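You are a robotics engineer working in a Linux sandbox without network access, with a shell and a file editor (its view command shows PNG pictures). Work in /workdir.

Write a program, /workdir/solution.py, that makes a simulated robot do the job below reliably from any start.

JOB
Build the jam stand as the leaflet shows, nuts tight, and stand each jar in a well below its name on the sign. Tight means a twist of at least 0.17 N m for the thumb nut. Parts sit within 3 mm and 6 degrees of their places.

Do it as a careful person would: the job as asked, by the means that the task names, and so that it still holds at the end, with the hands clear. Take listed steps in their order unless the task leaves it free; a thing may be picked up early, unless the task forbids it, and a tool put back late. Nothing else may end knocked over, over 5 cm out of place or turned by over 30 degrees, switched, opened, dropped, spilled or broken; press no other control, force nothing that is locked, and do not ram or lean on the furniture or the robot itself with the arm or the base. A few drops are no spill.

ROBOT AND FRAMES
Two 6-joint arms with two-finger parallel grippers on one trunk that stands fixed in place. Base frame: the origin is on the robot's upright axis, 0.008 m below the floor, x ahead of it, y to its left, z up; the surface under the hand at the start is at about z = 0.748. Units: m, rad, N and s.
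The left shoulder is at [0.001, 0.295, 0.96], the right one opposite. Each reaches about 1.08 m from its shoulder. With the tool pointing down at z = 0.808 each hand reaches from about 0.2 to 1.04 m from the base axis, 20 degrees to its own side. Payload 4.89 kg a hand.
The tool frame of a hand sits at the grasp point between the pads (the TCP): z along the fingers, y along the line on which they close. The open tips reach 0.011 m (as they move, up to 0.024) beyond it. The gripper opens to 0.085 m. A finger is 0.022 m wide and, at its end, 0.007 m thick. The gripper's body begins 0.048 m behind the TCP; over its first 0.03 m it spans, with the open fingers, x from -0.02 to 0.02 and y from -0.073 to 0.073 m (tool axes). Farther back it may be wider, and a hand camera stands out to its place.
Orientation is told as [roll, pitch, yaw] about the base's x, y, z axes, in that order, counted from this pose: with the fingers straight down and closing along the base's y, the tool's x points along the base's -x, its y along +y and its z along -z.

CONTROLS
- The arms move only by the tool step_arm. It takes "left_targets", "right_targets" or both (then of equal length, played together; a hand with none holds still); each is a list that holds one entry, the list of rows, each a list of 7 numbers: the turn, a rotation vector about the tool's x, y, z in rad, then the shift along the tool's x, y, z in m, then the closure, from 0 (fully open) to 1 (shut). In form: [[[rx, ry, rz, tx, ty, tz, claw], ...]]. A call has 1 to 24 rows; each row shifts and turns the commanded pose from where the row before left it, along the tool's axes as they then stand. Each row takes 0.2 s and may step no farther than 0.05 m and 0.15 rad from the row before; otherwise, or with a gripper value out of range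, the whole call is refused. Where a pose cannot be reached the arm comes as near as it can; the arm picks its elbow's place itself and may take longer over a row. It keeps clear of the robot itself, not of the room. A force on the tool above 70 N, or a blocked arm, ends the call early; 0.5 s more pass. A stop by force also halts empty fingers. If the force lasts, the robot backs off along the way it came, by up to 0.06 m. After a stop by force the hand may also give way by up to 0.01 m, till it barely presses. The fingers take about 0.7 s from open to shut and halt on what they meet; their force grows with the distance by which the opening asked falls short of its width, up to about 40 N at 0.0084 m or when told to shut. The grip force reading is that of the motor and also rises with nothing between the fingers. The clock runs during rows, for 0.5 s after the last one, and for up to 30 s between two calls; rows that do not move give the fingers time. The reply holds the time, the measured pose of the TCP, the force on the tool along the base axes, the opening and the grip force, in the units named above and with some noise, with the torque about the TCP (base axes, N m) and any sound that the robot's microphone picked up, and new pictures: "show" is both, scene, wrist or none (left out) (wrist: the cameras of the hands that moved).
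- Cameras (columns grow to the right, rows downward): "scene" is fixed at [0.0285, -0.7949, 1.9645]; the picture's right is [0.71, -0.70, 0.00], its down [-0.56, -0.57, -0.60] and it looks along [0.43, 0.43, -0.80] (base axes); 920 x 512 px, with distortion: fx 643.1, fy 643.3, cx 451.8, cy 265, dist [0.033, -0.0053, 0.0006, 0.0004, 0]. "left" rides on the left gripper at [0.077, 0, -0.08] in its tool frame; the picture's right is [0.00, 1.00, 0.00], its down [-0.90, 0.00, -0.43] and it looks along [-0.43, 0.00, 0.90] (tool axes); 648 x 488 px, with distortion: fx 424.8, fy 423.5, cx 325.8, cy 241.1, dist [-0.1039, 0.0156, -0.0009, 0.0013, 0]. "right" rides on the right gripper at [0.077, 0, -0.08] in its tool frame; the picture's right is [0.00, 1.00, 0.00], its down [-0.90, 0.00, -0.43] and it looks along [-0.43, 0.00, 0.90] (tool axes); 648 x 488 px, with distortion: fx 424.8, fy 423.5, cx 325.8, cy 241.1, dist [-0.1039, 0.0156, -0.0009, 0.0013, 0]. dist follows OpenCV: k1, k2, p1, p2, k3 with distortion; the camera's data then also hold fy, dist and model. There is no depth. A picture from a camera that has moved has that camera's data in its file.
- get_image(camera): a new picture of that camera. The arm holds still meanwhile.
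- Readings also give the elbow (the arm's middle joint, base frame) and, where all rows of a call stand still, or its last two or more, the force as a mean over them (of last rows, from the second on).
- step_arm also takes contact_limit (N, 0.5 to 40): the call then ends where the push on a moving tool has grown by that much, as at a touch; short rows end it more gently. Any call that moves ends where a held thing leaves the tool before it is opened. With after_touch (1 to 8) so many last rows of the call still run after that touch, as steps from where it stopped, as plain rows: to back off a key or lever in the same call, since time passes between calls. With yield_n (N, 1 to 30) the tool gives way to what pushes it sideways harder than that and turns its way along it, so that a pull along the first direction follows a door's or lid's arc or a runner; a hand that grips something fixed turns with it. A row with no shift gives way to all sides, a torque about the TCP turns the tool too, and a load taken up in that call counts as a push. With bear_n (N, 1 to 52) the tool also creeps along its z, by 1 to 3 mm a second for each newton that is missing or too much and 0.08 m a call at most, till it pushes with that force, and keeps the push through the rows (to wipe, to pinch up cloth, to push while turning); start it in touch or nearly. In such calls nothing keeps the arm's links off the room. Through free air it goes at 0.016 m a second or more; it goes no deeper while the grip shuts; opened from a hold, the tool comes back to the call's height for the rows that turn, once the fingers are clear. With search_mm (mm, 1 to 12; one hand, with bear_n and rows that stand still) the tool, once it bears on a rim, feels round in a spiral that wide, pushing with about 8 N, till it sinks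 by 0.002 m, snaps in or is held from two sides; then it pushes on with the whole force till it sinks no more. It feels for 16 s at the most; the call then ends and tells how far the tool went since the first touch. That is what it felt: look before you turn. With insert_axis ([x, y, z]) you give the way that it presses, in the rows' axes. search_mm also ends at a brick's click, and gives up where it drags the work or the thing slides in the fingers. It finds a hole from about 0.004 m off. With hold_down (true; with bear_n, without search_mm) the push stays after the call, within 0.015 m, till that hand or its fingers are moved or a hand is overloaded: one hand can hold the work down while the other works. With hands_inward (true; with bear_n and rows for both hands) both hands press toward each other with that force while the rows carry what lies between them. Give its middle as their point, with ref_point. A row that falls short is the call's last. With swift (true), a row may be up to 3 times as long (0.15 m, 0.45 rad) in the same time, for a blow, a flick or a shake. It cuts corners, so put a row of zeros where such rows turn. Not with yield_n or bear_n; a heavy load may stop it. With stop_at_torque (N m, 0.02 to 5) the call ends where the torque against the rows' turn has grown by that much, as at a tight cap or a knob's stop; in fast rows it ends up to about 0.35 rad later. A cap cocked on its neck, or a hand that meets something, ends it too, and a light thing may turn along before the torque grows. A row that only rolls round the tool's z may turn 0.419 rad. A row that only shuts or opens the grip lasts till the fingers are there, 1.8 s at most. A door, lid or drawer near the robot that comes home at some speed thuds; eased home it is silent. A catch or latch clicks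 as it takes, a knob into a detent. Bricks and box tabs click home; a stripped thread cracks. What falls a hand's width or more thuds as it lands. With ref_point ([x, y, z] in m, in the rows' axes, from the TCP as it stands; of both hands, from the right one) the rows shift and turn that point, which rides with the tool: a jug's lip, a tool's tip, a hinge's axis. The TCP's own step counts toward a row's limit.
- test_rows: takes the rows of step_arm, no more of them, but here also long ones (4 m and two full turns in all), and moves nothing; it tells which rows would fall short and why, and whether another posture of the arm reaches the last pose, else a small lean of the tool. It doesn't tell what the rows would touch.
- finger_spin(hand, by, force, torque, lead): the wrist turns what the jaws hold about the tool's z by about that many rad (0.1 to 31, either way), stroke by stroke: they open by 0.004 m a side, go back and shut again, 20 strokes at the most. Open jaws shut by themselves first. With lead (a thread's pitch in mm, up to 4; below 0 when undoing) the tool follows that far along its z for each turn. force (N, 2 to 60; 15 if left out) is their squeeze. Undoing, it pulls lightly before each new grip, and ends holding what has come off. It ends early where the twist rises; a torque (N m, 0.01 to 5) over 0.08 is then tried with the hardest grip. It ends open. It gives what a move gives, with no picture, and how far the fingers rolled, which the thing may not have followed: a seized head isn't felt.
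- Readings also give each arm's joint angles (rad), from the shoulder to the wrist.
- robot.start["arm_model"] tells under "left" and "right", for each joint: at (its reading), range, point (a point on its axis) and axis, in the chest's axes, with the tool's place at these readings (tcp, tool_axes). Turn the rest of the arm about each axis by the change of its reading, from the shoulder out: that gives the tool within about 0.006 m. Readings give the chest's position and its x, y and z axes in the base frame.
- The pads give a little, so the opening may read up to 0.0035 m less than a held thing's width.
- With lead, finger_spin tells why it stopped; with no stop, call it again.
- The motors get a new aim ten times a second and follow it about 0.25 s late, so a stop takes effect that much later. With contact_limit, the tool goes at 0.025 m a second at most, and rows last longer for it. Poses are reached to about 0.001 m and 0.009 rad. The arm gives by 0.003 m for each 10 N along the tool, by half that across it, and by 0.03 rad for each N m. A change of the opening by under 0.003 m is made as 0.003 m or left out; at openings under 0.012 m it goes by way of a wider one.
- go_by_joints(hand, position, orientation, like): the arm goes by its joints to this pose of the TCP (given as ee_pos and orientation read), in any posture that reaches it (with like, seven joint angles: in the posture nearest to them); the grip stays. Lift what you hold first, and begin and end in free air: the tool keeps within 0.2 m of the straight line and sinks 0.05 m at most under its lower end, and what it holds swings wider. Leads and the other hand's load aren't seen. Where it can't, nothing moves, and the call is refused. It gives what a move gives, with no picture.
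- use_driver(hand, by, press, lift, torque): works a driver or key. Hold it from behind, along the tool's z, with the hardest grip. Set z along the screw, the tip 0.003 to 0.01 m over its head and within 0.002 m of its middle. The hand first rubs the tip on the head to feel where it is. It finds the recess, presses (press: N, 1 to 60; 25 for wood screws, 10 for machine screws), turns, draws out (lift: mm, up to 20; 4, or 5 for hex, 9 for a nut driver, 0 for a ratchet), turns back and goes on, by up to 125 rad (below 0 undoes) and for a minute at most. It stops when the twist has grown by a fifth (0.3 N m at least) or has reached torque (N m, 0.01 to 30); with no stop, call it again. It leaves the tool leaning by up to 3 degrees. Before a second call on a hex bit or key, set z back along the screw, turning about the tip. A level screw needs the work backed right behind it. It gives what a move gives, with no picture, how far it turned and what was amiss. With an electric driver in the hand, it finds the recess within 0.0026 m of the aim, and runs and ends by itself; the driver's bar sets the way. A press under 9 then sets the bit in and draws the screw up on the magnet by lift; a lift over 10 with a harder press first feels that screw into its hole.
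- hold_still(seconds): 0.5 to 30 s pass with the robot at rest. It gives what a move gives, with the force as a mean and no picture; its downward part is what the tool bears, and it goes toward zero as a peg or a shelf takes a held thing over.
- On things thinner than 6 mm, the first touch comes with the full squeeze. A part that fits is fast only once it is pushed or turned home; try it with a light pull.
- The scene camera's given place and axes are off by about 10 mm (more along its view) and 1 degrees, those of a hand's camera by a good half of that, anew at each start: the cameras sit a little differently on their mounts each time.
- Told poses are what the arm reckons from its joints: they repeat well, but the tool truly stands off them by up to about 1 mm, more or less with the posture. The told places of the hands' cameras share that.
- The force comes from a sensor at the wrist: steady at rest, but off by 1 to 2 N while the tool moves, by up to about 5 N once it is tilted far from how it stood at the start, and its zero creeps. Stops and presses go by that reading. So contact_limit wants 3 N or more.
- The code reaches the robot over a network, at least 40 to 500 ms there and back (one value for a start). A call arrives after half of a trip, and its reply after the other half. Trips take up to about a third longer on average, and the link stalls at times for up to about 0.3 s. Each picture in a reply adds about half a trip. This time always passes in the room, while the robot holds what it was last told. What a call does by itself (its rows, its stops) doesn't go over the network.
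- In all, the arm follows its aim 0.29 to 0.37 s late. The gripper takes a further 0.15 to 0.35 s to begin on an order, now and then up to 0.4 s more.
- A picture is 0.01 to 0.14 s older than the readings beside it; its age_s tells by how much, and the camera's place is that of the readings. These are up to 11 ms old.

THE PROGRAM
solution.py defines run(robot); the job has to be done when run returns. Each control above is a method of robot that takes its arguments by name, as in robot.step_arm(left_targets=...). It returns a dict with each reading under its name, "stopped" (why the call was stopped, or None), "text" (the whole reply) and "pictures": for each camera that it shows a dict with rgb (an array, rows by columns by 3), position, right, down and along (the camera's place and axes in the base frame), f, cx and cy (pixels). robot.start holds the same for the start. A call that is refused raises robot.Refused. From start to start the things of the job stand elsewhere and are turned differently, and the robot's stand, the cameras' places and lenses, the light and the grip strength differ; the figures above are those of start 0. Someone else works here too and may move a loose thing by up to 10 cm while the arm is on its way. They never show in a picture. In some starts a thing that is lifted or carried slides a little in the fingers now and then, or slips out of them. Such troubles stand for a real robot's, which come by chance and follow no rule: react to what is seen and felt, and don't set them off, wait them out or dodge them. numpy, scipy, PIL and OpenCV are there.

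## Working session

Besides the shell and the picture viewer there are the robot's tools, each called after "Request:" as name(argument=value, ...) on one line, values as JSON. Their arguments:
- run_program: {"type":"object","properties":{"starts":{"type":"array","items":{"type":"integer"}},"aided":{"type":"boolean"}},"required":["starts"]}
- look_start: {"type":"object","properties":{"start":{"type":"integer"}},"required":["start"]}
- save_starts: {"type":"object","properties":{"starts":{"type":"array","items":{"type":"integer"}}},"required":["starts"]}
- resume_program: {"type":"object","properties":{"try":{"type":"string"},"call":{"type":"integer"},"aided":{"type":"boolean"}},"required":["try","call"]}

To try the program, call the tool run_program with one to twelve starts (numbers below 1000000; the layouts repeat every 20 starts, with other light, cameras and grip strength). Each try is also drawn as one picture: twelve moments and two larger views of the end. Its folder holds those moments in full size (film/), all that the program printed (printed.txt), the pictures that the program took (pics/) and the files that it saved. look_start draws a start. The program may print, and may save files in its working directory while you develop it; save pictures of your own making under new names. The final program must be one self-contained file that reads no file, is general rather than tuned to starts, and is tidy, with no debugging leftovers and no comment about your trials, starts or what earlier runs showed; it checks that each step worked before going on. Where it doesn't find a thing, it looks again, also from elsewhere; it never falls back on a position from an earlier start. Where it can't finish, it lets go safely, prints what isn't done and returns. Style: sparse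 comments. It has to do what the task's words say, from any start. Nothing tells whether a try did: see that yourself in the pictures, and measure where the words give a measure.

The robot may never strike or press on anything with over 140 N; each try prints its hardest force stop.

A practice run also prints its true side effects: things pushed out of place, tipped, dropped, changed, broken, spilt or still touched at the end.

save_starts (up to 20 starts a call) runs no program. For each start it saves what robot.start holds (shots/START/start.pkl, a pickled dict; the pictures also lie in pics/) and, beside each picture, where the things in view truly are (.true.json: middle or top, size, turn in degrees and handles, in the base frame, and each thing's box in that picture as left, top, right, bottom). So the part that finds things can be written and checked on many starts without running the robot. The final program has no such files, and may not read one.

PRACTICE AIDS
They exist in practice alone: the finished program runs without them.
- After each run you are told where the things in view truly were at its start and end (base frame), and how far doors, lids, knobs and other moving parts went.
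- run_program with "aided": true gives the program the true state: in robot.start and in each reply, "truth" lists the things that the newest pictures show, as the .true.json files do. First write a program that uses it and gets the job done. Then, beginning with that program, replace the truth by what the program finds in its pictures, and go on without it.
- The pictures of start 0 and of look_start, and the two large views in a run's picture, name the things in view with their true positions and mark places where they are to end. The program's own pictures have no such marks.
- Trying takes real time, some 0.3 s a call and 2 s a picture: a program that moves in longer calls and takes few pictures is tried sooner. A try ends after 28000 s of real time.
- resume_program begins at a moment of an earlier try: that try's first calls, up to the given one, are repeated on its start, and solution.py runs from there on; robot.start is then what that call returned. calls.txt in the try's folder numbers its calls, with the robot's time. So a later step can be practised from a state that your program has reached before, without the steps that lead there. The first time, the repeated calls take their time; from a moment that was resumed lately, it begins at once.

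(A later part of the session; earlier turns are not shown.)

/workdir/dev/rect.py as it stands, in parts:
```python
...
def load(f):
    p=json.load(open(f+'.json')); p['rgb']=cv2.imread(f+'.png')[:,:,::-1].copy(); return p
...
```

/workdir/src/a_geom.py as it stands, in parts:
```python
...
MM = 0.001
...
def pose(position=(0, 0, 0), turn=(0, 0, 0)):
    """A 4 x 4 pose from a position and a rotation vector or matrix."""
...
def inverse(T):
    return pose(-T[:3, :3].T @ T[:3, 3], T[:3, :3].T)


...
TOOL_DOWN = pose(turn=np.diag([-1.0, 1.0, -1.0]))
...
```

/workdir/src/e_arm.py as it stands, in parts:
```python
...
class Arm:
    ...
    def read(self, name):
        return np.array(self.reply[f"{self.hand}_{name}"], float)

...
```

```bash
cd /workdir && cat src/g_plan.py src/h_job.py
```

```text
# ---------------------------------------------------------------- choosing a hand and a grasp

HOLDS = dict(  # where the pads' lowest corner goes on a part, x and z in mm, and the price of that hold
    cheek=((18, 72, 0), (0, 70, 2), (40, 72, 3)),
    rail=((0, 14, 0), (0, 17, 1), (40, 15, 2), (-40, 15, 2)),
    sign=((0, 61, 0), (25, 61, 4), (-25, 61, 4)),
    shelf=((0, 3, 0), (20, 3, 4), (-20, 3, 4), (40, 3, 12), (-40, 3, 12)),
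    nut=((0, 5, 0),),
    **dict.fromkeys(JAMS, ((0, 24, 0), (0, 33, 1))))
ENTRY = dict(cheek=0.012, rail=0.027, sign=0.027, shelf=0.022, nut=0.008, **dict.fromkeys(JAMS, 0.008))


class Plan:
    """An arm, its tool's pose on a part, and the part's poses when it is picked and when it is put."""

    def __init__(self, cost=np.inf, arm=None, part=None, grip=None, pick=None, put=None):
        self.cost, self.arm, self.part, self.grip, self.pick, self.put = cost, arm, part, grip, pick, put

    def __lt__(self, other):
        return self.cost < other.cost


def grasps(part):
    """Tool poses in the part's frame, closing across its y, each with its tilt and price."""
    pads = pose((0, 0, 0.011 - tip_reach(part.shape.width)))
    flips = (0, np.pi) if part.kind in ("cheek", "sign") else (0,)
    for (x, z, price), tilt, flip in itertools.product(HOLDS[part.kind], np.arange(-48, 49, 8) * DEG, flips):
        middle = np.array([x, 0, z + 11 * (np.cos(tilt) + abs(np.sin(tilt)))]) * MM
        yield pose(middle) @ pitched(tilt) @ yawed(flip) @ TOOL_DOWN @ pads, tilt, price + (tilt / (18 * DEG)) ** 2


def symmetries(part):
    count = 24 if part.shape.round else 1 if part.kind in ("cheek", "sign") else 2
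    return [yawed(2 * np.pi * i / count) for i in range(count)]


def pick_variants(part):
    """The ways a part may stand when the fingers have closed on it, with prices. The rail stands so close
    to the sign that the hand has to lean it away, as far as its rack allows."""
    leans = (0, 10, -10) if part.kind == "rail" else (0,)
    return [(pose(0.005 * UP, (lean * DEG, 0, 0)) @ pose(-0.005 * UP) @ S, abs(lean))
            for S in symmetries(part) for lean in leans]


class Planner:
    def __init__(self, room):
        self.room = room

    def prices(self, arm, part, poses, roll_weight=1):
        """How awkward each tool pose on a part is; infinite where it is out of reach or collides."""
        poses = np.array(poses)
        able = Posture(arm.hand, pose((ENTRY[part.kind] + 0.006) * UP) @ poses).possible
        prices = np.full(len(poses), np.inf)
        if able.any():
            posture = Posture(arm.hand, poses[able])
            known, unknown = self.room.gaps(*posture.spheres(part.shape.width + 0.007), without=part)
            strain = Posture(arm.hand, pose(0.08 * UP) @ poses[able]).stretch - 0.8
            prices[able] = (np.where(known > 0.0005, (np.maximum(0.009 - known, 0) / 0.002) ** 2, np.inf)
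                            + (np.maximum(0.03 - unknown, 0) / 0.012) ** 2 + (np.maximum(strain, 0) / 0.012) ** 2
                            + roll_weight * (posture.roll / (100 * DEG)) ** 2)
        return prices

    def best(self, part, goal, arms=None, upright=False):
        """The best way to bring a part to a goal in one grasp. Upright asks for a tool that can spin it there."""
        picks, pick_prices = zip(*pick_variants(part))
        puts, plan = symmetries(part), Plan()
        body = hand_spheres(part.shape.width)
        body = body[body[:, 3] > 0.012]
        for grip, tilt, price in sorted(grasps(part), key=lambda grasp: grasp[2]):
            if (upright and abs(tilt) > DEG) or (part.shape.distance(apply(grip, body[:, :3])) < body[:, 3] + 0.005).any():
                continue
            for arm in arms or self.room.arms:
                if price < plan.cost:
                    take = self.prices(arm, part, [part.T @ S @ grip for S in picks]) + pick_prices
                    if price + take.min() < plan.cost:
                        give = self.prices(arm, part, [goal @ S @ grip for S in puts], 6 if upright else 1)
                        plan = min(plan, Plan(price + take.min() + give.min(), arm, part, grip,
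                                              picks[take.argmin()], puts[give.argmin()]))
        return plan

    def free_spot(self, part):
        """An open place on the table that both arms reach."""
        places = grid(WORKSPACE[::2], self.room.floor, 0.02).reshape(-1, 3)
        places = places[depth_in(self.room.table, places) > 0.05]
        far = np.max([norm(places[:, :2] - (0.06, 0.42 * side)) for side in (-1, 1)], 0)
        best_score, best = -np.inf, None
        outline = part.shape.rims[::8, :3]
        for yaw in (0,) if part.shape.round else np.arange(0, np.pi, 15 * DEG):
            points = places[far < 0.95, None] + apply(yawed(yaw), outline)
            gap = gaps_to([other for other in self.room.scene if other is not part], points, 0, 0.08).min(1)
            gap = np.minimum(gap, np.minimum(self.room.clutter.query(points)[0], depth_in(self.room.table, points)).min(1))
            score = gap - 0.3 * np.maximum(far[far < 0.95] - 0.87, 0) - 0.02 * far[far < 0.95]
            if score.max() > best_score:
                best_score, best = score.max(), pose(places[far < 0.95][score.argmax()]) @ yawed(yaw)
        return best


# ---------------------------------------------------------------- handling one part

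class Handler:
    def __init__(self, room):
        self.room = room

    def pick(self, plan):
        room, arm, part = self.room, plan.arm, plan.part
        room.park(room.other(arm))
        gape = part.shape.width + 0.008
        arm.set_fingers(gape)
        room.travel(arm, shifted(part.T @ plan.pick @ plan.grip, 0.06 * UP))
        before, views = part.T, [arm.look()]
        score = settle(part, views, room.scene, rise=0.2)
        note("pick", part.kind, arm.hand, "evidence %.2f" % score, (part.T - before)[:3, 3] / MM)
        if score < 0.5 or norm(part.T[:3, 3] - before[:3, 3]) > 0.005:
            raise Trouble(f"the {part.kind} is not where it was")
        goal = part.T @ plan.pick @ plan.grip
        arm.slide(shifted(goal, 0.045 * UP))
        if arm.feel(goal, 6) and arm.T[2, 3] > goal[2, 3] + 0.003:
            note(arm.T[:3, 3] - goal[:3, 3], arm.reply["text"])
            raise Trouble(f"the fingers met something on the way to the {part.kind}")
        arm.set_fingers(0)
        note("  closed", arm.opening, arm.read("contact_force"), arm.read("moment"), arm.read("grip_force"))
        if abs(arm.opening - part.shape.width + 0.001) > 0.0035:
            raise Trouble(f"the fingers did not close on the {part.kind}")
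        grip = inverse(part.T @ plan.pick) @ arm.T
        grip = pose(grip[:3, 3] * (1, 0, 1), swing(grip[:3, 1], plan.grip[:3, 1])) @ pose(turn=grip[:3, :3])
        arm.load, arm.grip = part, grip
        stopped = arm.feel(shifted(arm.T, 0.025 * (part.T @ plan.pick)[:3, 2]), 15)
        note("  lifted", stopped, arm.opening, arm.read("contact_force"), arm.read("moment"))

    def gauge(self, arm, own, others):
        """Measures where the load is in the fingers, together with the stand below it."""
        room, load = self.room, arm.load
        stand, views = list(room.stand.values()), [own, *others]
        pads = arm.T @ pose((0, 0, 0.012))
        before, base = load.T, room.plinth.T
        freedoms = [Freedom([load], (2, 0.3, 1), (0.3, 2, 0.3), pads), Freedom([own, load], 0.5, 0.05, pads),
                    resting(stand, 1, 0, 0.3)] + [Freedom([view], 0.5, 0.05) for view in others]
        fit(stand + [load], views, freedoms, room.scene, (2, 1, 0.4))
        arm.grip = inverse(load.T) @ arm.T
        note("  gauge", len(views), *[f.spent * f.sigma / np.repeat([MM, DEG], 3) for f in freedoms[:3]],
             "ev %.2f %.2f" % (evidence(load, views, room.scene), evidence(room.plinth, views, room.scene)))
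        note(show(load.kind, views, stand + [load], room.scene))

    def miss(self, arm, goal):
        """How far the load's ends are off the vertical through their places."""
        length = 0 if arm.load.shape.round else arm.load.shape.high[0]
        ends = [(-length, 0, 0), (length, 0, 0)]
        return (apply(arm.load.T, ends) - apply(goal, ends))[:, :2] @ goal[:2, :2]

    def trim(self, arm, goal):
        """Brings the load to a pose more exactly than one move does: the arm stops on a coarse grid of its own."""
        rng = np.random.default_rng(0)
        for attempt in range(8):
            target = goal @ arm.grip
            kick = shifted(target @ pose(turn=rng.normal(size=3) * 0.008), (*rng.normal(size=2) * MM, 0.003))
            arm.play([kick, kick, target], rest=1)
            miss = self.miss(arm, goal)
            if abs(miss).max() < (0.25 + 0.04 * attempt) * MM:
                break
        note("  trim", attempt + 1, miss.ravel() / MM)

    def put(self, plan, place):
        room, arm, part = self.room, plan.arm, plan.part
        helper, entry = room.other(arm), ENTRY[part.kind]
        room.travel(arm, shifted(place() @ plan.put @ arm.grip, (entry + 0.012) * UP))
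        others = []
        if not part.shape.round:
            s, goal = helper.side, place()
            end = goal[:3, 3] + 0.09 * s * goal[1, 0] * goal[:3, 0] + 0.02 * UP
            facing = wrap(2 * yaw_of(room.plinth.T)) / 2
            others = room.look_round(helper, [(end, facing - s * 25 * DEG, 50 * DEG, 0.33),
                                              (end, facing - s * 88 * DEG, 45 * DEG, 0.3)])
        self.gauge(arm, arm.look(), others)
        goal = place() @ plan.put
        arm.slide(shifted(goal @ arm.grip, (entry + 0.005) * UP))
        self.trim(arm, shifted(goal, (entry + 0.003) * UP))
        stopped = arm.feel(shifted(arm.T, -(entry + 0.006) * UP), 5, 0.002)
        note("  lowered", bool(stopped), (part.T[2, 3] - goal[2, 3]) / MM, self.miss(arm, goal).ravel() / MM,
             arm.read("contact_force"), arm.read("moment"), sounds(arm.reply))
        if part.kind == "nut":
            for _ in range(4):
                load, arm.load = part, None
                arm.accept(arm.robot.finger_spin(hand=arm.hand, by=31, force=15, torque=0.25, lead=1))
                note("  spin", ((arm.T @ inverse(arm.grip))[2, 3] - goal[2, 3]) / MM, arm.reply["stopped"], arm.reply["text"])
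                if arm.reply["stopped"]:
                    break
        elif part.T[2, 3] - goal[2, 3] > 0.002:
            arm.play([], rest=2, bear_n=10, search_mm=2, insert_axis=[*map(float, -arm.T[2, :3])])
            note("  searched", (part.T[2, 3] - goal[2, 3]) / MM, self.miss(arm, goal).ravel() / MM, arm.reply["text"])
        arm.load = None
        arm.set_fingers(part.shape.width + 0.008)
        arm.slide(shifted(arm.T, 0.06 * UP), 0.01)
        part.T = place()
        views = [arm.look()]
        if others:
            views.append(helper.look())
            views[-1].mask_spheres(*arm.spheres())
        stand = list(room.stand.values())
        freedoms = [resting([part], 0.5, 0.5, 0.2), resting(stand + [part], 1, 0, 0.3)]
        fit(stand + [part], views, freedoms + [Freedom([view], 0.5, 0.05) for view in views], room.scene, (2, 1, 0.4))
        note("  placed", *[f.spent * f.sigma / np.repeat([MM, DEG], 3) for f in freedoms], "ev %.2f" % evidence(part, views, room.scene))


# ---------------------------------------------------------------- the job

class Job:
    def __init__(self, robot):
        self.room = Room(robot)
        self.planner, self.handler = Planner(self.room), Handler(self.room)
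        self.jams = None

    def prepare(self):
        room = self.room
        views = room.survey()
        sign = next(part for part in room.loose if part.kind == "sign")
        arm = room.arms[int(sign.T[1, 3] < 0)]
        if sign.T[0, 1] > 0:
            sign.T = sign.T @ HALF_TURN
        views += room.look_round(arm, [(sign.middle, yaw_of(sign.T) - np.pi / 2, 40 * DEG, 0.33)])
        self.jams = read_sign(sign, views, room.scene)
        if not shows_label(room.plinth, views, room.scene):
            room.plinth.T = room.plinth.T @ HALF_TURN
        for part in room.loose:
            if part.kind in ("sign", "cheek"):
                room.racks.append(Part(part.kind + " rack", part.T @ pose((0, 0.02 * (part.kind == "sign"), -0.005))))

    def slot(self, side):
        plinth = self.room.plinth.T
        return plinth @ pose(np.array([0, SIDE[side] * np.sign(plinth[1, 1]) * SPAN, 20 - SLOT[2]]) * MM)

    def on_cheek(self, side, x, z):
        return self.room.stand[f"{side} cheek"].T @ pose(np.array([x, 0, z]) * MM)

    def across(self, x, z):
        a, b = (self.on_cheek(side, x, z)[:3, 3] for side in HANDS)
        along = (a - b) * np.sign(self.room.plinth.T[1, 1])
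        return pose((a + b) / 2) @ yawed(np.arctan2(along[1], along[0]))

    def well(self, level, x):
        return self.room.stand[f"{level} shelf"].T @ pose(np.array([x, 0, 14 - WELL[1]]) * MM)

    def steps(self):
        """The leaflet's steps: a name, the kind of part, and a function that tells its place."""
        steps = [(f"{side} cheek", "cheek", partial(self.slot, side)) for side in HANDS]
        sunk = NOTCH[2] + HALVING[1]
        steps.append(("rail", "rail", partial(self.across, -NOTCH[0], STEPS[0] - sunk)))
        for level, x, z in zip(("lower", "upper"), STUDS, STEPS):
            steps.append((f"{level} shelf", "shelf", partial(self.across, x, z)))
            steps += [(f"{level} {side} nut", "nut", partial(self.on_cheek, side, x, z + 14)) for side in HANDS]
        steps.append(("sign", "sign", partial(self.across, NOTCH[0], 135 - sunk)))
        for level in ("upper", "lower"):
            steps += [(f"{level} {jam} jar", jam, partial(self.well, level, x)) for jam, x in zip(self.jams, WELLS)]
        return steps

    def install(self, name, kind, place):
        room, planner = self.room, self.planner
        parts = [part for part in room.loose if part.kind == kind]
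        plan = min(planner.best(part, place(), upright=kind == "nut") for part in parts)
        if plan.cost > 40:
            spot = self.slot("right") if kind == "cheek" else planner.free_spot(parts[0])
            plan = min(planner.best(part, spot) for part in parts)
            self.handler.pick(plan)
            arm = plan.arm
            room.travel(arm, shifted(spot @ plan.put @ arm.grip, 0.015 * UP))
            arm.feel(shifted(arm.T, -0.025 * UP))
            arm.load = None
            arm.set_fingers(plan.part.shape.width + 0.008)
            arm.slide(shifted(arm.T, 0.04 * UP))
            plan.part.T = pose((*plan.part.T[:2, 3], room.floor)) @ yawed(yaw_of(plan.part.T))
            plan = planner.best(plan.part, place(), upright=kind == "nut")
        note("==", name, plan.arm.hand, "cost %.1f tilt %.0f" % (plan.cost, np.arcsin(plan.grip[2, 0]) / DEG), "t", plan.arm.reply["time"])
        self.handler.pick(plan)
        self.handler.put(plan, place)
        room.loose.remove(plan.part)
        room.stand[name] = plan.part


def run(robot):
    job = Job(robot)
    job.prepare()
    for step in job.steps():
        note(checkpoint(job, step[0]))
        if step[0] not in job.room.stand:
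            job.install(*step)
    for arm in job.room.arms:
        job.room.park(arm)
```

```bash
cd /workdir && ls runs/009_start0 runs/009_start0/pics | head -120; cat runs/009_start0/log.txt | grep -v "find" | cut -c1-330 | head -90; cat dev/common.py
```

```text
runs/009_start0:
calls.txt
film
film.png
log.txt
pics
printed.txt
solution.py
state_left_cheek.pkl
state_lower_left_nut.pkl
state_lower_right_nut.pkl
state_lower_shelf.pkl
state_rail.pkl
state_right_cheek.pkl
survey.pkl
trace.txt
v0060_cheek.jpg
v0083_cheek.jpg
v0112_rail.jpg
v0142_shelf.jpg
v0168_nut.jpg

runs/009_start0/pics:
000_left.json
000_left.png
000_right.json
000_right.png
000_scene.json
000_scene.png
004_left.json
004_left.png
006_left.json
006_left.png
009_left.json
009_left.png
011_left.json
011_left.png
014_left.json
014_left.png
016_left.json
016_left.png
020_right.json
020_right.png
023_right.json
023_right.png
026_right.json
026_right.png
028_right.json
028_right.png
031_right.json
031_right.png
033_right.json
033_right.png
036_right.json
036_right.png
038_right.json
038_right.png
041_right.json
041_right.png
043_right.json
043_right.png
048_left.json
048_left.png
050_left.json
050_left.png
053_left.json
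053_left.png
055_left.json
055_left.png
060_right.json
060_right.png
064_right.json
064_right.png
074_left.json
074_left.png
077_left.json
077_left.png
078_right.json
078_right.png
086_right.json
086_right.png
087_left.json
087_left.png
092_right.json
092_right.png
102_left.json
102_left.png
104_left.json
104_left.png
105_right.json
105_right.png
120_right.json
120_right.png
121_left.json
121_left.png
126_left.json
126_left.png
135_right.json
135_right.png
138_right.json
138_right.png
139_left.json
139_left.png
154_left.json
154_left.png
155_right.json
155_right.png
160_left.json
160_left.png
169_right.json
169_right.png
171_right.json
171_right.png
172_left.json
172_left.png
188_left.json
188_left.png
189_right.json
189_right.png
195_right.json
survey [('plinth', [0.7315, -0.1075, 0.7482], np.float64(0.97)), ('shelf', [0.7603, 0.3631, 0.7491], np.float64(0.98)), ('shelf', [0.7019, 0.1304, 0.7488], np.float64(0.97)), ('strawberry', [0.5788, -0.4214, 0.748], np.float64(0.98)), ('strawberry', [0.4991, -0.3991, 0.7483], np.float64(0.96)), ('gooseberry', [0.7283, -0.5697, 0
  sign ('strawberry', 'apricot', 'gooseberry', 'blackberry') [[0.86, 0.12, 0.0, 0.0], [0.0, 0.86, 0.0, 0.0], [0.0, 0.0, 0.82, 0.0], [0.04, 0.0, 0.0, 0.81]]
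  label 2.5054
-- left cheek call 46 cpu 32
== left cheek right cost 0.1 tilt 0 t 124.9
pick cheek right evidence 1.00 [ 1.06 -0.26 -0.22]
  closed 0.012 [0.8 0.4 0.8] [-0.03  0.12  0.01] 39.8
  lifted None 0.012 [ 0.5  0.6 -1.3] [-0.09  0.09 -0.01]
  gauge 3 [ 1.01  0.19 -0.2  -0.06  0.07 -0.04] [ 0.23  0.01  0.11 -0.    0.01  0.  ] [-0.21 -0.47  0.    0.    0.   -0.05] ev 0.93 0.87
  trim 2 [ 0.22 -0.22  0.22 -0.2 ]
  lowered True 0.0505 [ 0.83 -0.01  0.83 -0.35] [ 1.3  0.6 -0.9] [-0.07  0.13  0.01] right joints allow a turn about the tool's z of: [2.793, -3.316] | stopped in row 13 (right hand): the force on the tool changed by as much as was asked; the commanded pose now lies on the row's line, as far along as the tool got
  placed [ 0.37  0.06  0.25  0.    0.   -0.03] [ 0.12 -0.17  0.    0.    0.   -0.04] ev 0.98
-- right cheek call 68 cpu 33
== right cheek right cost 0.1 tilt 0 t 171.9
pick cheek right evidence 0.95 [ 0.84 -0.12 -0.19]
  closed 0.012 [0.1 0.7 0.6] [-0.05  0.02  0.01] 39.6
  lifted None 0.012 [ 0.1 -0.1 -1.5] [ 0.01  0.03 -0.01]
  gauge 3 [ 0.26  0.46 -0.7  -0.03  0.02  0.07] [ 0.35 -0.04  0.2   0.01  0.01 -0.01] [-0.17  0.41  0.    0.    0.    0.09] ev 0.93 0.94
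  trim 8 [ 0.45 -0.24  0.44 -0.88]
  lowered True 0.1251 [ 0.49 -0.06  0.48 -0.89] [-0.5  0.9  0.9] [-0.12 -0.02  0.01] right joints allow a turn about the tool's z of: [3.142, -2.967] | stopped in row 12 (right hand): the force on the tool changed by as much as was asked; the commanded pose now lies on the row's line, as far along as the tool got
  placed [ 0.22 -0.01 -0.03  0.    0.   -0.18] [ 0.2  -0.01  0.    0.    0.   -0.01] ev 0.96
-- rail call 97 cpu 35
== rail left cost 15.7 tilt 0 t 208.0
pick rail left evidence 0.88 [-0.15  1.52 -0.09]
  closed 0.008 [ 0.  -0.2  0.7] [ 0.02 -0.03  0.01] 39.1
  lifted None 0.008 [0.7 0.7 0.1] [-0.08  0.1  -0.02]
  gauge 3 [-0.97  0.08 -0.15 -0.05 -0.03  0.13] [ 0.23  0.21  0.04 -0.01  0.   -0.01] [0.04 0.06 0.   0.   0.   0.  ] ev 0.94 0.76
  trim 8 [ 1.25  0.17  1.24 -0.16]
  lowered True 13.3628 [ 0.75 -0.2   0.75 -0.53] [0.7 0.1 1.3] [ 0.17  0.12 -0.01] left joints allow a turn about the tool's z of: [2.094, -3.84] | stopped in row 13 (left hand): the force on the tool changed by as much as was asked; the commanded pose now lies on the row's line, as far along as the tool got
  searched 5.7025 [ 3.67 -0.5   2.93  0.6 ] time: 290.8
left_ee_pos: [0.6568, -0.1208, 0.8256]
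left_orientation: [-0.005, -0.073, -1.388]
left_contact_force: [1.2, 0.6, 1.3]
left_mean force: [0.09, -0.41, 6.74]
left_moment: [0.02, 0.13, 0.03]
left_opening: 0.008
left_grip_force: 39.8
left_joint angles: [0.552, 0.878, 0.0, 1.14, 2.061, 1.511, -0.836]
left_elbow: [0.335, 0.2429, 1.2311]
right_ee_pos: [0.6881, -0.3195, 0.9626]
right_orientation: [0.002, -0.335, 1.712]
right_contact_force: [-0.4, 0.1, 1.0]
right_mean force: [-0.1, 0.27, 0.93]
right_moment: [-0.1, -0.05, -0.01]
right_opening: 0.0851
right_grip_force: 0.1
right_joint angles: [-0.176, 0.398, 0.0, 1.566, 1.852, 1.253, -1.908]
right_elbow: [0.2229, -0.442, 1.3519]
left joints allow a turn about the tool's z of: [2.094, -3.84]
the left tool went since the first touch: [0.0004, 0.0005, -0.0078]
chest position: [-0.0001, 0.0001, 0.96]
chest axes: [[1.0, -0.0001, 0.0], [0.0001, 1.0, 0.0], [0.0, 0.0, 1.0]]
stopped in row 2 (left hand): it sank and bears again, or is held from two sides; the commanded pose is now the measured one
  placed [ 0.03 -0.12  0.08  0.    0.    0.  ] [-0.16 -0.82  0.    0.    0.    0.11] ev 0.97
-- lower shelf call 127 cpu 36
== lower shelf left cost 0.2 tilt 0 t 295.0
pick shelf left evidence 1.00 [-0.28 -0.02  0.04]
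  closed 0.058 [ 0.  -0.8  0.5] [0.04 0.   0.02] 39.4
  lifted None 0.058 [ 0.   0.1 -0.8] [-0.01  0.01  0.01]
  gauge 3 [-0.1   0.11  0.64 -0.04  0.22 -0.13] [-0.12 -0.    0.31 -0.01 -0.01 -0.  ] [ 0.19 -0.03  0.    0.    0.    0.06] ev 0.93 0.71
  trim 8 [-0.08  0.82 -0.09 -0.02]
  lowered True 16.6819 [ 0.03  1.2  -0.01  0.36] [-0.3  0.7  1. ] [-0.07 -0.02  0.01] left joints allow a turn about the tool's z of: [2.094, -3.84] | stopped in row 9 (left hand): the force on the tool changed by as much as was asked; the commanded pose now lies on the row's line, as far along as the tool got
  searched 16.779 [-0.99 -2.6  -1.03  2.27] time: 369.3
left_ee_pos: [0.677, -0.117, 0.8467]
left_orientation: [0.005, -0.01, -1.377]
left_contact_force: [3.3, 0.2, 7.5]
left_mean force: [-1.52, 0.67, 7.09]
left_moment: [-0.03, -0.01, -0.88]
left_opening: 0.058
left_grip_force: 39.4
left_joint angles: [0.55, 0.909, 0.0, 1.009, 1.929, 1.567, -0.826]
left_elbow: [0.342, 0.2388, 1.2209]
right_ee_pos: [0.7094, -0.3169, 0.9897]
right_orientation: [-0.002, -0.339, 1.719]
right_contact_force: [-0.6, 0.5, -0.1]
right_mean force: [-0.45, 0.49, -0.1]
right_moment: [-0.09, -0.08, -0.01]
right_opening: 0.0851
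right_grip_force: 0.0
right_joint angles: [-0.168, 0.424, 0.0, 1.456, 1.772, 1.248, -1.904]
right_elbow: [0.2328, -0.442, 1.3471]
left joints allow a turn about the tool's z of: [2.094, -3.84]
the left tool went since the first touch: [-0.0012, 0.0013, 0.0001]
chest position: [-0.0002, 0.0001, 0.96]
chest axes: [[1.0, 0.0, 0.0001], [0.0, 1.0, 0.0], [-0.0001, 0.0, 1.0]]
  placed [-0.14 -0.11  0.03  0.    0.    0.11] [-0.14 -0.3   0.    0.    0.    0.07] ev 0.40
-- lower left nut call 157 cpu 38
== lower left nut right cost 3.9 tilt 0 t 333.8
pick nut right evidence 1.00 [ 0.53 -0.4   0.06]
  closed 0.0243 [0.6 0.  1.2] [-0.01  0.08  0.01] 39.9
import pickle,glob,sys,time,json
note=lambda *a:None
keep=lambda *a:''
for f in sorted(glob.glob('/workdir/src/*.py')): exec(compile(open(f).read(),f,'exec'))
np.set_printoptions(suppress=True,linewidth=200,precision=2)
def truth_parts(things):
    out={}
    for t in things:
        n=t['name']; k={'stand plinth':'plinth','stepped cheek':'cheek','cross rail':'rail','jam sign':'sign','jar shelf':'shelf','thumb nut':'nut'}.get(n,n.split()[0])
        y=t['yaw']+{'plinth':90,'cheek':90,'sign':180,'rail':180}.get(k,0)
        c=np.array(t['centre'])-[0,0,t['size'][2]/2]
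        out[(k,tuple(np.round(t['centre'],3)))]=Part(k,pose(c,(0,0,y*DEG)))
    return list(out.values())
def draw(view,parts,scene=None,sc=1):
    im=cv2.resize(view.rgb[:,:,::-1],None,fx=sc,fy=sc,interpolation=cv2.INTER_CUBIC)
    m=cv2.resize(view.free,None,fx=sc,fy=sc); cs,_=cv2.findContours(m,cv2.RETR_LIST,cv2.CHAIN_APPROX_NONE); cv2.drawContours(im,cs,-1,(255,255,0),1)
    for e in read_edges(parts,[view],scene or parts,0):
        miss,clear=e.match(1.5)
        for p,m,c in zip(e.at,miss,clear):
            cv2.circle(im,tuple(((p+0.5)*sc*16-8).round().astype(int).tolist()),20,(0,255,0) if abs(m)<1 and c>0.25 else (255,0,255),-1,cv2.LINE_AA,4)
    return im[::-1,::-1].copy()
def sheet(ims,cols,name='/tmp/m.png',sc=1):
    ims=list(ims)
    while len(ims)%cols: ims.append(ims[0]*0)
    im=np.vstack([np.hstack(ims[i:i+cols]) for i in range(0,len(ims),cols)])
    cv2.imwrite(name,cv2.resize(im,None,fx=sc,fy=sc,interpolation=cv2.INTER_AREA))
def load_survey(run):
    d=pickle.load(open(f'{run}/log.pkl','rb'))
    things=list(d['start']['truth'])
    for l in d['log']: things+=l['own'].get('truth',[])
    st=d['start']
    cams={h:Camera(inverse(pose(st[h+'_ee_pos'],Rotation.from_euler('xyz',st[h+'_orientation']).as_matrix())@TOOL_DOWN)@told_pose(st['pictures'][h])) for h in HANDS}
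    views=[View(l['pic'],cams[l['hand']],l['read'][l['hand']+'_opening']) for l in d['log']]
    for v,l in zip(views,d['log']): v.tag=l['tag']; v.read=l['read']; v.hand=l['hand']
    for h in HANDS: cams[h].balance([v for v in views if v.hand==h and v.tag=='survey'])
    return views,truth_parts(things),d
```

View /workdir/start0/pics/000_scene.png

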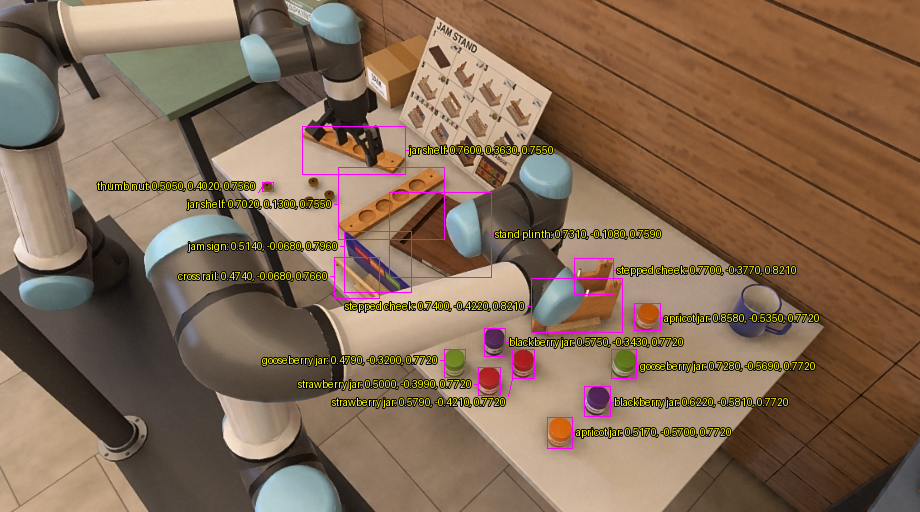

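View /workdir/runs/009_start0/v0112_rail.jpg

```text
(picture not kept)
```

```bash
cd /workdir && sed -n 100,130p runs/009_start0/trace.txt | cut -c1-260; ls runs/009_start3 runs/010_start1; tail -60 solution.py
```

```text
143 step_arm left 336.2 {'left_targets': 2} [0.6774, -0.1181, 0.8566] [0.0, 0.0, -1.391] [-0.5, 1.3, -0.9] [-0.19, -0.07, 0.02] 0.058 left joints allow a turn about the tool's z of: [2.094, -3.84]
144 step_arm left 337.9 {'left_targets': 4} [0.6774, -0.118, 0.8544] [-0.005, -0.003, -1.398] [0.3, -0.2, 0.1] [0.03, 0.03, 0.01] 0.058 left joints allow a turn about the tool's z of: [2.094, -3.84]
145 step_arm left 339.5 {'left_targets': 4} [0.6774, -0.1182, 0.8559] [0.002, -0.003, -1.388] [0.1, 0.1, -1.1] [-0.02, 0.0, 0.01] 0.058 left joints allow a turn about the tool's z of: [2.094, -3.84]
146 step_arm left 341.2 {'left_targets': 4} [0.6775, -0.118, 0.8542] [0.002, -0.003, -1.389] [0.3, -0.5, -0.7] [0.06, 0.04, 0.01] 0.058 left joints allow a turn about the tool's z of: [2.094, -3.84]
147 step_arm left 342.8 {'left_targets': 4} [0.6777, -0.1178, 0.855] [-0.005, -0.007, -1.398] [-0.1, -0.3, -0.4] [0.04, -0.02, 0.01] 0.058 left joints allow a turn about the tool's z of: [2.094, -3.84]
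148 step_arm left 344.5 {'left_targets': 4} [0.6777, -0.1178, 0.855] [0.002, -0.004, -1.389] [1.0, 0.1, -0.2] [-0.01, 0.14, 0.01] 0.058 left joints allow a turn about the tool's z of: [2.094, -3.84]
149 step_arm left 346.1 {'left_targets': 4} [0.677, -0.1187, 0.8551] [-0.005, -0.009, -1.398] [-0.1, 0.0, 0.4] [0.01, -0.02, 0.02] 0.058 left joints allow a turn about the tool's z of: [2.094, -3.84]
150 step_arm left 347.8 {'left_targets': 4} [0.6777, -0.1179, 0.8543] [-0.003, 0.004, -1.389] [0.0, -0.3, -0.7] [0.05, 0.0, 0.01] 0.058 left joints allow a turn about the tool's z of: [2.094, -3.84]
151 step_arm left 349.4 {'left_targets': 4} [0.6779, -0.1178, 0.8554] [-0.002, -0.009, -1.396] [-0.7, 0.4, -0.8] [-0.06, -0.1, 0.01] 0.058 left joints allow a turn about the tool's z of: [2.094, -3.84]
152 step_arm left 351.8 {'left_targets': 18, 'contact_limit': 5} [0.6782, -0.1176, 0.8466] [0.0, -0.019, -1.396] [-0.3, 0.7, 1.0] [-0.07, -0.02, 0.01] 0.058 left joints allow a turn about the tool's z of: [2.094, -3.84] | stopped in row 9 (left hand): the forc
153 step_arm left 369.3 {'left_targets': 2, 'bear_n': 10, 'search_mm': 2, 'insert_axis': [0.018998856853967315, -1.734723475976807e-18, 0.9998195054299762]} [0.677, -0.117, 0.8467] [0.005, -0.01, -1.377] [3.3, 0.2, 7.5] [-0.03, -0.01, -0.88] 0.058 left joints 
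154 step_arm left 371.6 {'left_targets': 2} [0.6772, -0.1169, 0.8466] [0.005, -0.01, -1.379] [0.4, 0.1, 0.7] [-0.02, 0.06, 0.0] 0.0669 left joints allow a turn about the tool's z of: [2.094, -3.84]
155 step_arm left 374.4 {'left_targets': 10} [0.6756, -0.1164, 0.9029] [0.0, -0.004, -1.37] [0.3, 0.8, 0.9] [-0.12, 0.02, 0.0] 0.0669 left joints allow a turn about the tool's z of: [2.094, -3.84]
158 step_arm left 381.0 {'left_targets': 24} [0.4495, 0.6005, 1.0982] [-0.004, -0.002, -0.007] [0.1, 0.0, 0.0] [-0.01, -0.01, 0.01] 0.0669 left joints allow a turn about the tool's z of: [2.269, -3.665]
159 step_arm left 382.1 {'left_targets': 1} [0.4496, 0.6004, 1.0982] [-0.004, -0.002, -0.007] [0.1, 0.2, -0.1] [-0.03, 0.01, 0.01] 0.0669 left joints allow a turn about the tool's z of: [2.269, -3.665]
160 step_arm right 384.1 {'right_targets': 2} [0.7095, -0.3169, 0.9896] [-0.002, -0.339, 1.719] [-0.3, 0.3, -0.3] [-0.06, -0.03, 0.0] 0.0329 right joints allow a turn about the tool's z of: [4.887, -1.047]
161 step_arm right 389.2 {'right_targets': 21} [0.5496, 0.282, 0.8377] [0.005, 0.0, 0.796] [0.2, -0.4, -0.1] [0.06, 0.03, 0.01] 0.0329 right joints allow a turn about the tool's z of: [2.967, -2.967]
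163 step_arm right 390.8 {'right_targets': 2} [0.5505, 0.2812, 0.8226] [-0.004, 0.0, 0.796] [1.2, 0.0, -0.1] [-0.01, 0.19, 0.02] 0.0329 right joints allow a turn about the tool's z of: [2.967, -2.967]
164 step_arm right 394.7 {'right_targets': 15, 'contact_limit': 6} [0.5505, 0.2812, 0.7763] [-0.003, 0.0, 0.805] [0.6, -0.3, 1.2] [0.02, 0.08, 0.01] 0.0329 right joints allow a turn about the tool's z of: [2.967, -2.967]
165 step_arm right 396.5 {'right_targets': 2} [0.5512, 0.282, 0.7767] [-0.003, 0.0, 0.805] [0.6, 0.0, 1.2] [-0.01, 0.08, 0.01] 0.0243 right joints allow a turn about the tool's z of: [2.967, -2.967]
166 step_arm right 399.4 {'right_targets': 10, 'contact_limit': 15} [0.551, 0.2809, 0.8016] [-0.003, 0.0, 0.805] [0.0, 0.0, -0.5] [0.01, 0.01, 0.0] 0.0243 right joints allow a turn about the tool's z of: [2.967, -2.967]
167 step_arm right 403.7 {'right_targets': 17} [0.6544, 0.0099, 0.8676] [0.004, 0.005, 0.443] [0.4, 0.3, -0.3] [-0.03, 0.06, 0.02] 0.0243 right joints allow a turn about the tool's z of: [2.967, -2.967]
169 step_arm right 405.4 {'right_targets': 2} [0.6559, 0.0115, 0.8614] [-0.003, 0.004, 0.434] [0.4, 0.2, -1.0] [-0.04, 0.05, 0.02] 0.0243 right joints allow a turn about the tool's z of: [2.967, -2.967]
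170 step_arm right 407.1 {'right_targets': 4} [0.6559, 0.0103, 0.8592] [0.002, 0.012, 0.443] [-0.1, -0.2, -0.4] [0.03, -0.02, 0.01] 0.0243 right joints allow a turn about the tool's z of: [2.967, -2.967]
171 step_arm right 408.7 {'right_targets': 11, 'contact_limit': 5} [0.656, 0.0105, 0.8583] [0.002, 0.012, 0.443] [-0.1, 0.3, 0.5] [-0.01, -0.02, 0.0] 0.0243 right joints allow a turn about the tool's z of: [2.967, -2.967] | stopped in row 5 (right hand): the f
172 finger_spin right 475.1 {'hand': 'right', 'by': 31, 'force': 15, 'torque': 0.25, 'lead': 1} [0.6596, 0.0075, 0.8684] [-0.012, -0.005, -2.18] [0.1, -0.1, -0.6] [0.01, 0.01, 0.0] 0.0369 fingers rolled: 18.326 | strokes: 7
173 finger_spin right 478.1 {'hand': 'right', 'by': 31, 'force': 15, 'torque': 0.25, 'lead': 1} [0.6596, 0.0075, 0.8699] [-0.012, -0.005, -2.18] [-0.1, 0.1, 0.3] [-0.03, 0.04, -0.02] 0.0 fingers rolled: 0.0 | strokes: 0 | stopped: the jaws are shut, and hold n
174 step_arm right 479.9 {'right_targets': 2} [0.6596, 0.0075, 0.8699] [-0.012, -0.005, -2.18] [0.3, 0.2, -0.4] [-0.03, 0.05, -0.01] 0.0329 right joints allow a turn about the tool's z of: [0.349, -5.585]
175 step_arm right 482.5 {'right_targets': 9} [0.6599, 0.0076, 0.9298] [-0.012, -0.005, -2.18] [0.6, 0.4, -0.2] [-0.06, 0.09, -0.01] 0.0329 right joints allow a turn about the tool's z of: [0.349, -5.585]
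runs/009_start3:
calls.txt
film
film.png
log.txt
pics
printed.txt
solution.py
state_left_cheek.pkl
state_lower_shelf.pkl
state_rail.pkl
state_right_cheek.pkl
survey.pkl
trace.txt
v0061_cheek.jpg
v0090_cheek.jpg
v0118_rail.jpg

runs/010_start1:
calls.txt
film
film.png
pics
printed.txt
q.pkl
solution.py
def checkpoint(job, name):
    r = job.room
    if name in r.stand: return
    ser = lambda p: (p.kind, p.T)
    state = dict(calls=_calls[0], table=r.table, floor=r.floor, clutter=r.clutter.data.astype("f2"), stand={k: ser(p) for k, p in r.stand.items()}, loose=[ser(p) for p in r.loose],
                 racks=[ser(p) for p in r.racks], jams=job.jams, arms=[(vars(a.camera), a.claw, {k: v for k, v in a.reply.items() if k not in ("pictures", "arm_model", "truth")}) for a in r.arms])
    keep("state_" + name.replace(" ", "_"), state)
    if name == STOP_AT: raise _Stop()
    return "-- %s call %d cpu %.0f" % (name, _calls[0], _time.process_time())
class _Robot:
    def __init__(self, robot): self._r = robot; self.start = robot.start; self.Refused = robot.Refused
    def __getattr__(self, name):
        f = getattr(self._r, name)
        def call(**kw):
            _calls[0] += 1
            r = f(**kw)
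            if name != "get_image":
                h = kw.get("hand") or ("left" if "left_targets" in kw else "right")
                with open("trace.txt", "a") as t:
                    print(_calls[0], name, h, r.get("time"), {k: (len(v[0]) if "targets" in k else v) for k, v in kw.items()}, *[r.get(h + "_" + k) for k in ("ee_pos", "orientation", "contact_force", "moment", "opening")], sounds(r), file=t)
            return r
        return call
_run = run
def run(robot):
    robot = _Robot(robot)
    if STATE:
        state = pickle.loads(zlib.decompress(base64.b64decode(STATE)))
        _calls[0] = state["calls"]
        fake = dict(position=np.zeros(3), right=np.eye(3)[0], down=np.eye(3)[1], along=np.eye(3)[2])
        robot.start = dict(state["arms"][0][2], pictures=dict(left=fake, right=fake))
        def prepare(job):
            r = job.room
            r.table, r.floor, r.clutter, job.jams = state["table"], state["floor"], KDTree(state["clutter"].astype(float)), state["jams"]
            r.stand = {k: Part(*p) for k, p in state["stand"].items()}; r.loose = [Part(*p) for p in state["loose"]]; r.racks = [Part(*p) for p in state["racks"]]
            for a, (cam, claw, reply) in zip(r.arms, state["arms"]): vars(a.camera).update(cam); a.claw = claw; a.reply = reply
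        Job.prepare = prepare
    try:
        _run(robot)
    except _Stop: pass
    except Exception:
        note(traceback.format_exc()); print(traceback.format_exc()[-300:])

STOP_AT=''
STATE=''

def run(robot):
    a=Arm(robot,'left'); rng=np.random.default_rng(1); out=[]
    a.slide(pose((0.7,0.3,0.95),(0,0,0.5))@TOOL_DOWN,0.04); a.play([],rest=3)
    def rec(tag,d): out.append((tag,d,a.read('ee_pos'),a.read('orientation'),a.read('joint angles'),a.reply['time']))
    def row(tag,d,**kw):
        a.accept(robot.step_arm(left_targets=[[[*map(float,d),0],[0]*7]],**kw)); rec(tag,d)
    rec('0',np.zeros(6))
    for i in range(40): row('t',np.r_[0,0,0,rng.uniform(-1,1,3)*(0.004 if i<20 else 0.012)])
    for i in range(15): row('s',np.r_[0,0,0,rng.uniform(-1,1,3)*0.008],swift=True)
    for i in range(25): row('r',np.r_[rng.uniform(-1,1,3)*0.06,0,0,0])
    for i in range(12):
        p=np.array([0.7,0.3,0.95])+rng.uniform(-1,1,3)*0.001; o=np.array([0,0,0.5])+rng.uniform(-1,1,3)*0.008
        try: a.accept(robot.go_by_joints(hand='left',position=p.tolist(),orientation=o.tolist())); rec('j',np.r_[o,p])
        except robot.Refused as e: print(e)
    keep('q',out)
```

View /workdir/runs/009_start3/v0061_cheek.jpg

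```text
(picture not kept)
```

```bash
cd /workdir && grep -v "find\|^left_\|^right_\|^chest\|joints allow a turn about the tool's z of: [^|]*$" runs/009_start3/log.txt | cut -c1-200 | sed -n 4,45p; tail -6 runs/009_start3/trace.txt | sed 's/[a-z]* joints allow a turn about the tool.s z of: [^|]*//' | cut -c1-420
```

```text
-- left cheek call 46 cpu 31
== left cheek right cost 0.1 tilt 0 t 77.9
pick cheek right evidence 1.00 [-0.88  0.51 -0.27]
  closed 0.012 [0.2 0.5 0.6] [-0.07 -0.07  0.02] 30.7
  lifted None 0.012 [-0.7 -0.1  0. ] [ 0.03 -0.1  -0.02]
  gauge 3 [ 0.1  -0.21  0.6   0.14  0.95 -0.07] [-0.32 -0.22 -0.22  0.02 -0.01 -0.01] [-0.14  0.15  0.    0.    0.   -0.01] ev 0.30 0.88
  trim 8 [ 0.43 -0.15  0.43  0.58]
  lowered True 9.1795 [0.82 0.07 0.82 0.61] [-1.9 -0.3  0.6] [ 0.06 -0.26 -0.07] right joints allow a turn about the tool's z of: [2.443, -3.491] | stopped in row 6 (right hand): the force on the tool
  searched 7.9097 [ 0.44 -0.52  0.42  1.83] time: 214.6
the right tool went since the first touch: [0.0001, -0.0001, -0.0008]
  placed [-0.14  0.23  0.22  0.    0.   -0.02] [ 1.33  0.42  0.    0.    0.   -0.41] ev 0.64
-- right cheek call 76 cpu 33
== right cheek right cost 0.0 tilt 0 t 219.9
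pick cheek right evidence 0.99 [-0.81  0.62 -0.37]
  closed 0.012 [ 0.  -1.3  0. ] [0.12 0.   0.01] 30.9
  lifted None 0.012 [-0.2  0.4 -1.5] [-0.05 -0.02 -0.01]
  gauge 3 [-0.33 -0.15  1.38  0.18  0.23  0.32] [-0.25 -0.31 -0.25 -0.01 -0.01  0.02] [ 0.79 -0.06  0.    0.    0.   -0.2 ] ev 0.51 0.90
  trim 6 [ 0.15 -0.21  0.15  0.41]
  lowered True 15.2922 [ 0.25 -0.21  0.25  0.41] [ 0.1  0.3 -0.8] [-0.05 -0.27 -0.01] right joints allow a turn about the tool's z of: [2.793, -3.142] | stopped in row 4 (right hand): the force on the
  searched 14.4947 [ 0.28 -1.35  0.27  0.35] time: 288.8
the right tool went since the first touch: [0.0008, -0.0006, -0.0009]
  placed [0.26 0.2  0.07 0.   0.   0.21] [-0.24 -0.05  0.    0.    0.   -0.05] ev 1.00
-- rail call 103 cpu 34
== rail left cost 16.8 tilt 8 t 255.5
pick rail left evidence 1.00 [ 0.77 -0.57 -0.14]
  closed 0.008 [1.  0.5 0.5] [-0.08  0.1   0.04] 31.1
  lifted None 0.008 [ 0.9  0.1 -0.9] [-0.02  0.13  0.02]
  gauge 3 [ 0.63 -0.01 -0.59  0.06 -0.06 -0.15] [ 0.05 -0.23  0.09  0.01  0.01 -0.  ] [ 0.25 -0.36  0.    0.    0.   -0.05] ev 0.92 0.85
  trim 8 [ 0.32  1.26  0.31 -0.46]
  lowered True 13.5702 [ 0.47  1.5   0.46 -0.5 ] [ 0.2 -0.1  0.5] [0.03 0.03 0.  ] left joints allow a turn about the tool's z of: [1.92, -4.014] | stopped in row 12 (left hand): the force on the tool
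  searched 5.8492 [-2.22 -0.51 -2.26 -0.99] time: 365.8
the left tool went since the first touch: [-0.0016, 0.0033, -0.0079]
stopped in row 2 (left hand): it sank and bears again, or is held from two sides; the commanded pose is now the measured one
  placed [-0.54  0.01  0.11  0.    0.   -0.08] [-0.55  0.4   0.    0.    0.   -0.05] ev 0.95
-- lower shelf call 133 cpu 36
== lower shelf left cost 0.4 tilt 0 t 370.9
pick shelf left evidence 1.00 [-0.01  0.48  0.35]
  closed 0.058 [ 0.3 -0.3  0.1] [0.   0.03 0.02] 30.5
  lifted None 0.058 [ 0.1 -0.5 -2.2] [ 0.06 -0.08  0.01]
Traceback (most recent call last):
  File "solution.py", line 1416, in run
    _run(robot)
136 step_arm left 384.3 {'left_targets': 21} [0.6888, 0.2073, 0.8179] [-0.003, -0.003, -0.073] [0.1, -0.1, 0.3] [0.02, -0.02, 0.0] 0.066 
138 step_arm left 386.4 {'left_targets': 2} [0.6878, 0.2081, 0.8034] [-0.003, -0.003, -0.073] [0.3, -0.5, 0.5] [0.08, 0.02, 0.0] 0.066 
139 step_arm left 390.4 {'left_targets': 15, 'contact_limit': 6} [0.6889, 0.2081, 0.7592] [0.003, 0.004, -0.082] [0.0, -0.3, 0.3] [0.03, -0.01, 0.02] 0.066 
140 step_arm left 392.9 {'left_targets': 2} [0.6888, 0.2081, 0.7593] [0.003, 0.004, -0.082] [0.3, -0.3, 0.1] [0.0, 0.03, 0.02] 0.058 
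141 step_arm left 395.9 {'left_targets': 10, 'contact_limit': 15} [0.6897, 0.2075, 0.7837] [0.003, 0.002, -0.082] [0.1, -0.5, -2.2] [0.06, -0.08, 0.01] 0.058 
142 step_arm left 398.7 {'left_targets': 24} [0.6897, 0.2004, 0.9592] [0.002, 0.004, -0.132] [-0.1, 0.5, -0.8] [-0.06, -0.03, -0.01] 0.0053 | stopped in row 9 (left hand): the held thing left the tool; the commanded pose is now the measured one
```

```bash
cd /workdir && cat > /tmp/q.py <<'E'
exec(open('/workdir/dev/common.py').read())
q=pickle.load(open('runs/010_start1/q.pkl','rb'))
P=lambda r: pose(r[2],Rotation.from_euler('xyz',r[3]).as_matrix())@TOOL_DOWN
np.set_printoptions(precision=2,floatmode='fixed',sign=' ')
cum=np.zeros(3)
for a,b in list(zip(q,q[1:]))[:40]:
    d=(inverse(P(a))@P(b))[:3,3]/MM; c=b[1][3:]/MM; cum+=c
    tot=(inverse(P(q[0]))@P(b))[:3,3]/MM
    print(c,d,tot-cum)
E
python /tmp/q.py
```

```text
[ 0.09  3.60 -2.85] [ 0.26  3.45 -2.71] [ 0.17 -0.15  0.14]
[ 3.59 -1.51 -0.61] [ 3.74 -1.82 -0.70] [ 0.32 -0.47  0.05]
[ 2.62 -0.73  0.40] [ 2.56 -0.30  0.20] [ 0.26 -0.05 -0.15]
[-3.78  2.03  0.31] [-3.82  1.55  1.00] [ 0.22 -0.52  0.55]
[-1.36  2.31 -1.57] [-1.75  2.34 -2.20] [-0.17 -0.49 -0.08]
[-0.37 -2.93 -0.78] [-0.38 -2.84 -0.89] [-0.18 -0.39 -0.20]
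[-2.37 -1.90  2.00] [-2.03 -1.69  1.91] [ 0.16 -0.18 -0.29]
[-1.76 -0.12  3.85] [-2.48  0.58  4.30] [-0.56  0.52  0.16]
[ 3.69  1.80  0.33] [ 4.16  1.15 -0.00] [-0.09 -0.13 -0.18]
[-1.78 -2.71  3.76] [-1.49 -2.87  4.21] [ 0.20 -0.28  0.27]
[ 0.13 -3.07  0.99] [-0.59 -3.07  0.91] [-0.52 -0.28  0.19]
[ 2.21  0.90  3.34] [ 2.34  0.72  2.70] [-0.38 -0.46 -0.45]
[-3.68  0.23 -0.33] [-2.98  0.64 -0.10] [ 0.32 -0.04 -0.22]
[-3.50  1.13  2.82] [-3.91  0.48  3.11] [-0.08 -0.69  0.06]
[ 0.74 -1.92  2.72] [ 0.59 -1.27  2.70] [-0.23 -0.04  0.05]
[ 0.08  0.09  2.02] [ 0.13  0.19  2.10] [-0.18  0.06  0.12]
[-2.82  2.56  1.47] [-2.60  2.45  0.90] [ 0.04 -0.05 -0.44]
[ 2.30 -2.47  2.42] [ 2.62 -2.67  2.90] [ 0.36 -0.25  0.04]
[-2.47 -3.35  2.84] [-2.51 -3.09  2.91] [ 0.31  0.01  0.11]
[ 2.89  3.01 -0.22] [ 2.26  2.73 -0.11] [-0.31 -0.28  0.22]
[ -5.42 -11.83   3.50] [ -5.00 -11.65   3.13] [ 0.12 -0.09 -0.14]
[ 5.28  8.05 -5.23] [ 5.64  8.00 -5.22] [ 0.46 -0.15 -0.14]
[-6.83  3.34  7.32] [-7.37  3.48  7.81] [-0.07 -0.01  0.35]
[11.13 -8.39 -0.43] [11.56 -8.36 -0.61] [ 0.36  0.02  0.17]
[ 9.47 -1.85  2.15] [ 8.96 -1.34  1.78] [-0.15  0.53 -0.19]
[-11.41   4.16  10.06] [-10.78   3.89  10.11] [ 0.48  0.25 -0.14]
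[ 7.84  9.25  3.85] [ 7.54  8.72  3.87] [ 0.18 -0.28 -0.12]
[-6.11  6.44 -6.92] [-5.87  6.69 -7.00] [ 0.41 -0.03 -0.20]
[  7.95 -10.49   7.81] [  7.76 -10.33   8.11] [ 0.22  0.13  0.09]
[-8.05 -3.00 -4.40] [-7.96 -2.78 -4.28] [ 0.32  0.35  0.21]
[ 4.59 -7.71 -2.49] [ 3.89 -7.91 -2.99] [-0.39  0.15 -0.29]
[-11.86  -5.70  -1.89] [-11.51  -5.42  -0.99] [-0.04  0.43  0.64]
[-9.46  3.20 -2.87] [-9.44  2.22 -3.70] [-0.03 -0.55 -0.18]
[ 5.41  3.69 -1.65] [ 5.60  4.34 -1.51] [ 0.16  0.09 -0.05]
[ 8.82  3.17  7.45] [ 8.26  3.07  7.18] [-0.39 -0.01 -0.32]
[-3.80  1.05 -7.29] [-3.51  1.15 -7.40] [-0.10  0.09 -0.42]
[11.91 -6.16 -5.84] [11.81 -5.95 -5.41] [-0.19  0.31 -0.00]
[-10.24  -5.81   6.32] [-9.82 -5.97  6.53] [ 0.23  0.15  0.22]
[ 4.75 -8.91 -2.97] [ 4.51 -8.83 -3.58] [-0.02  0.24 -0.40]
[-1.90  3.96 -1.06] [-1.84  3.55 -0.90] [ 0.04 -0.17 -0.25]
```

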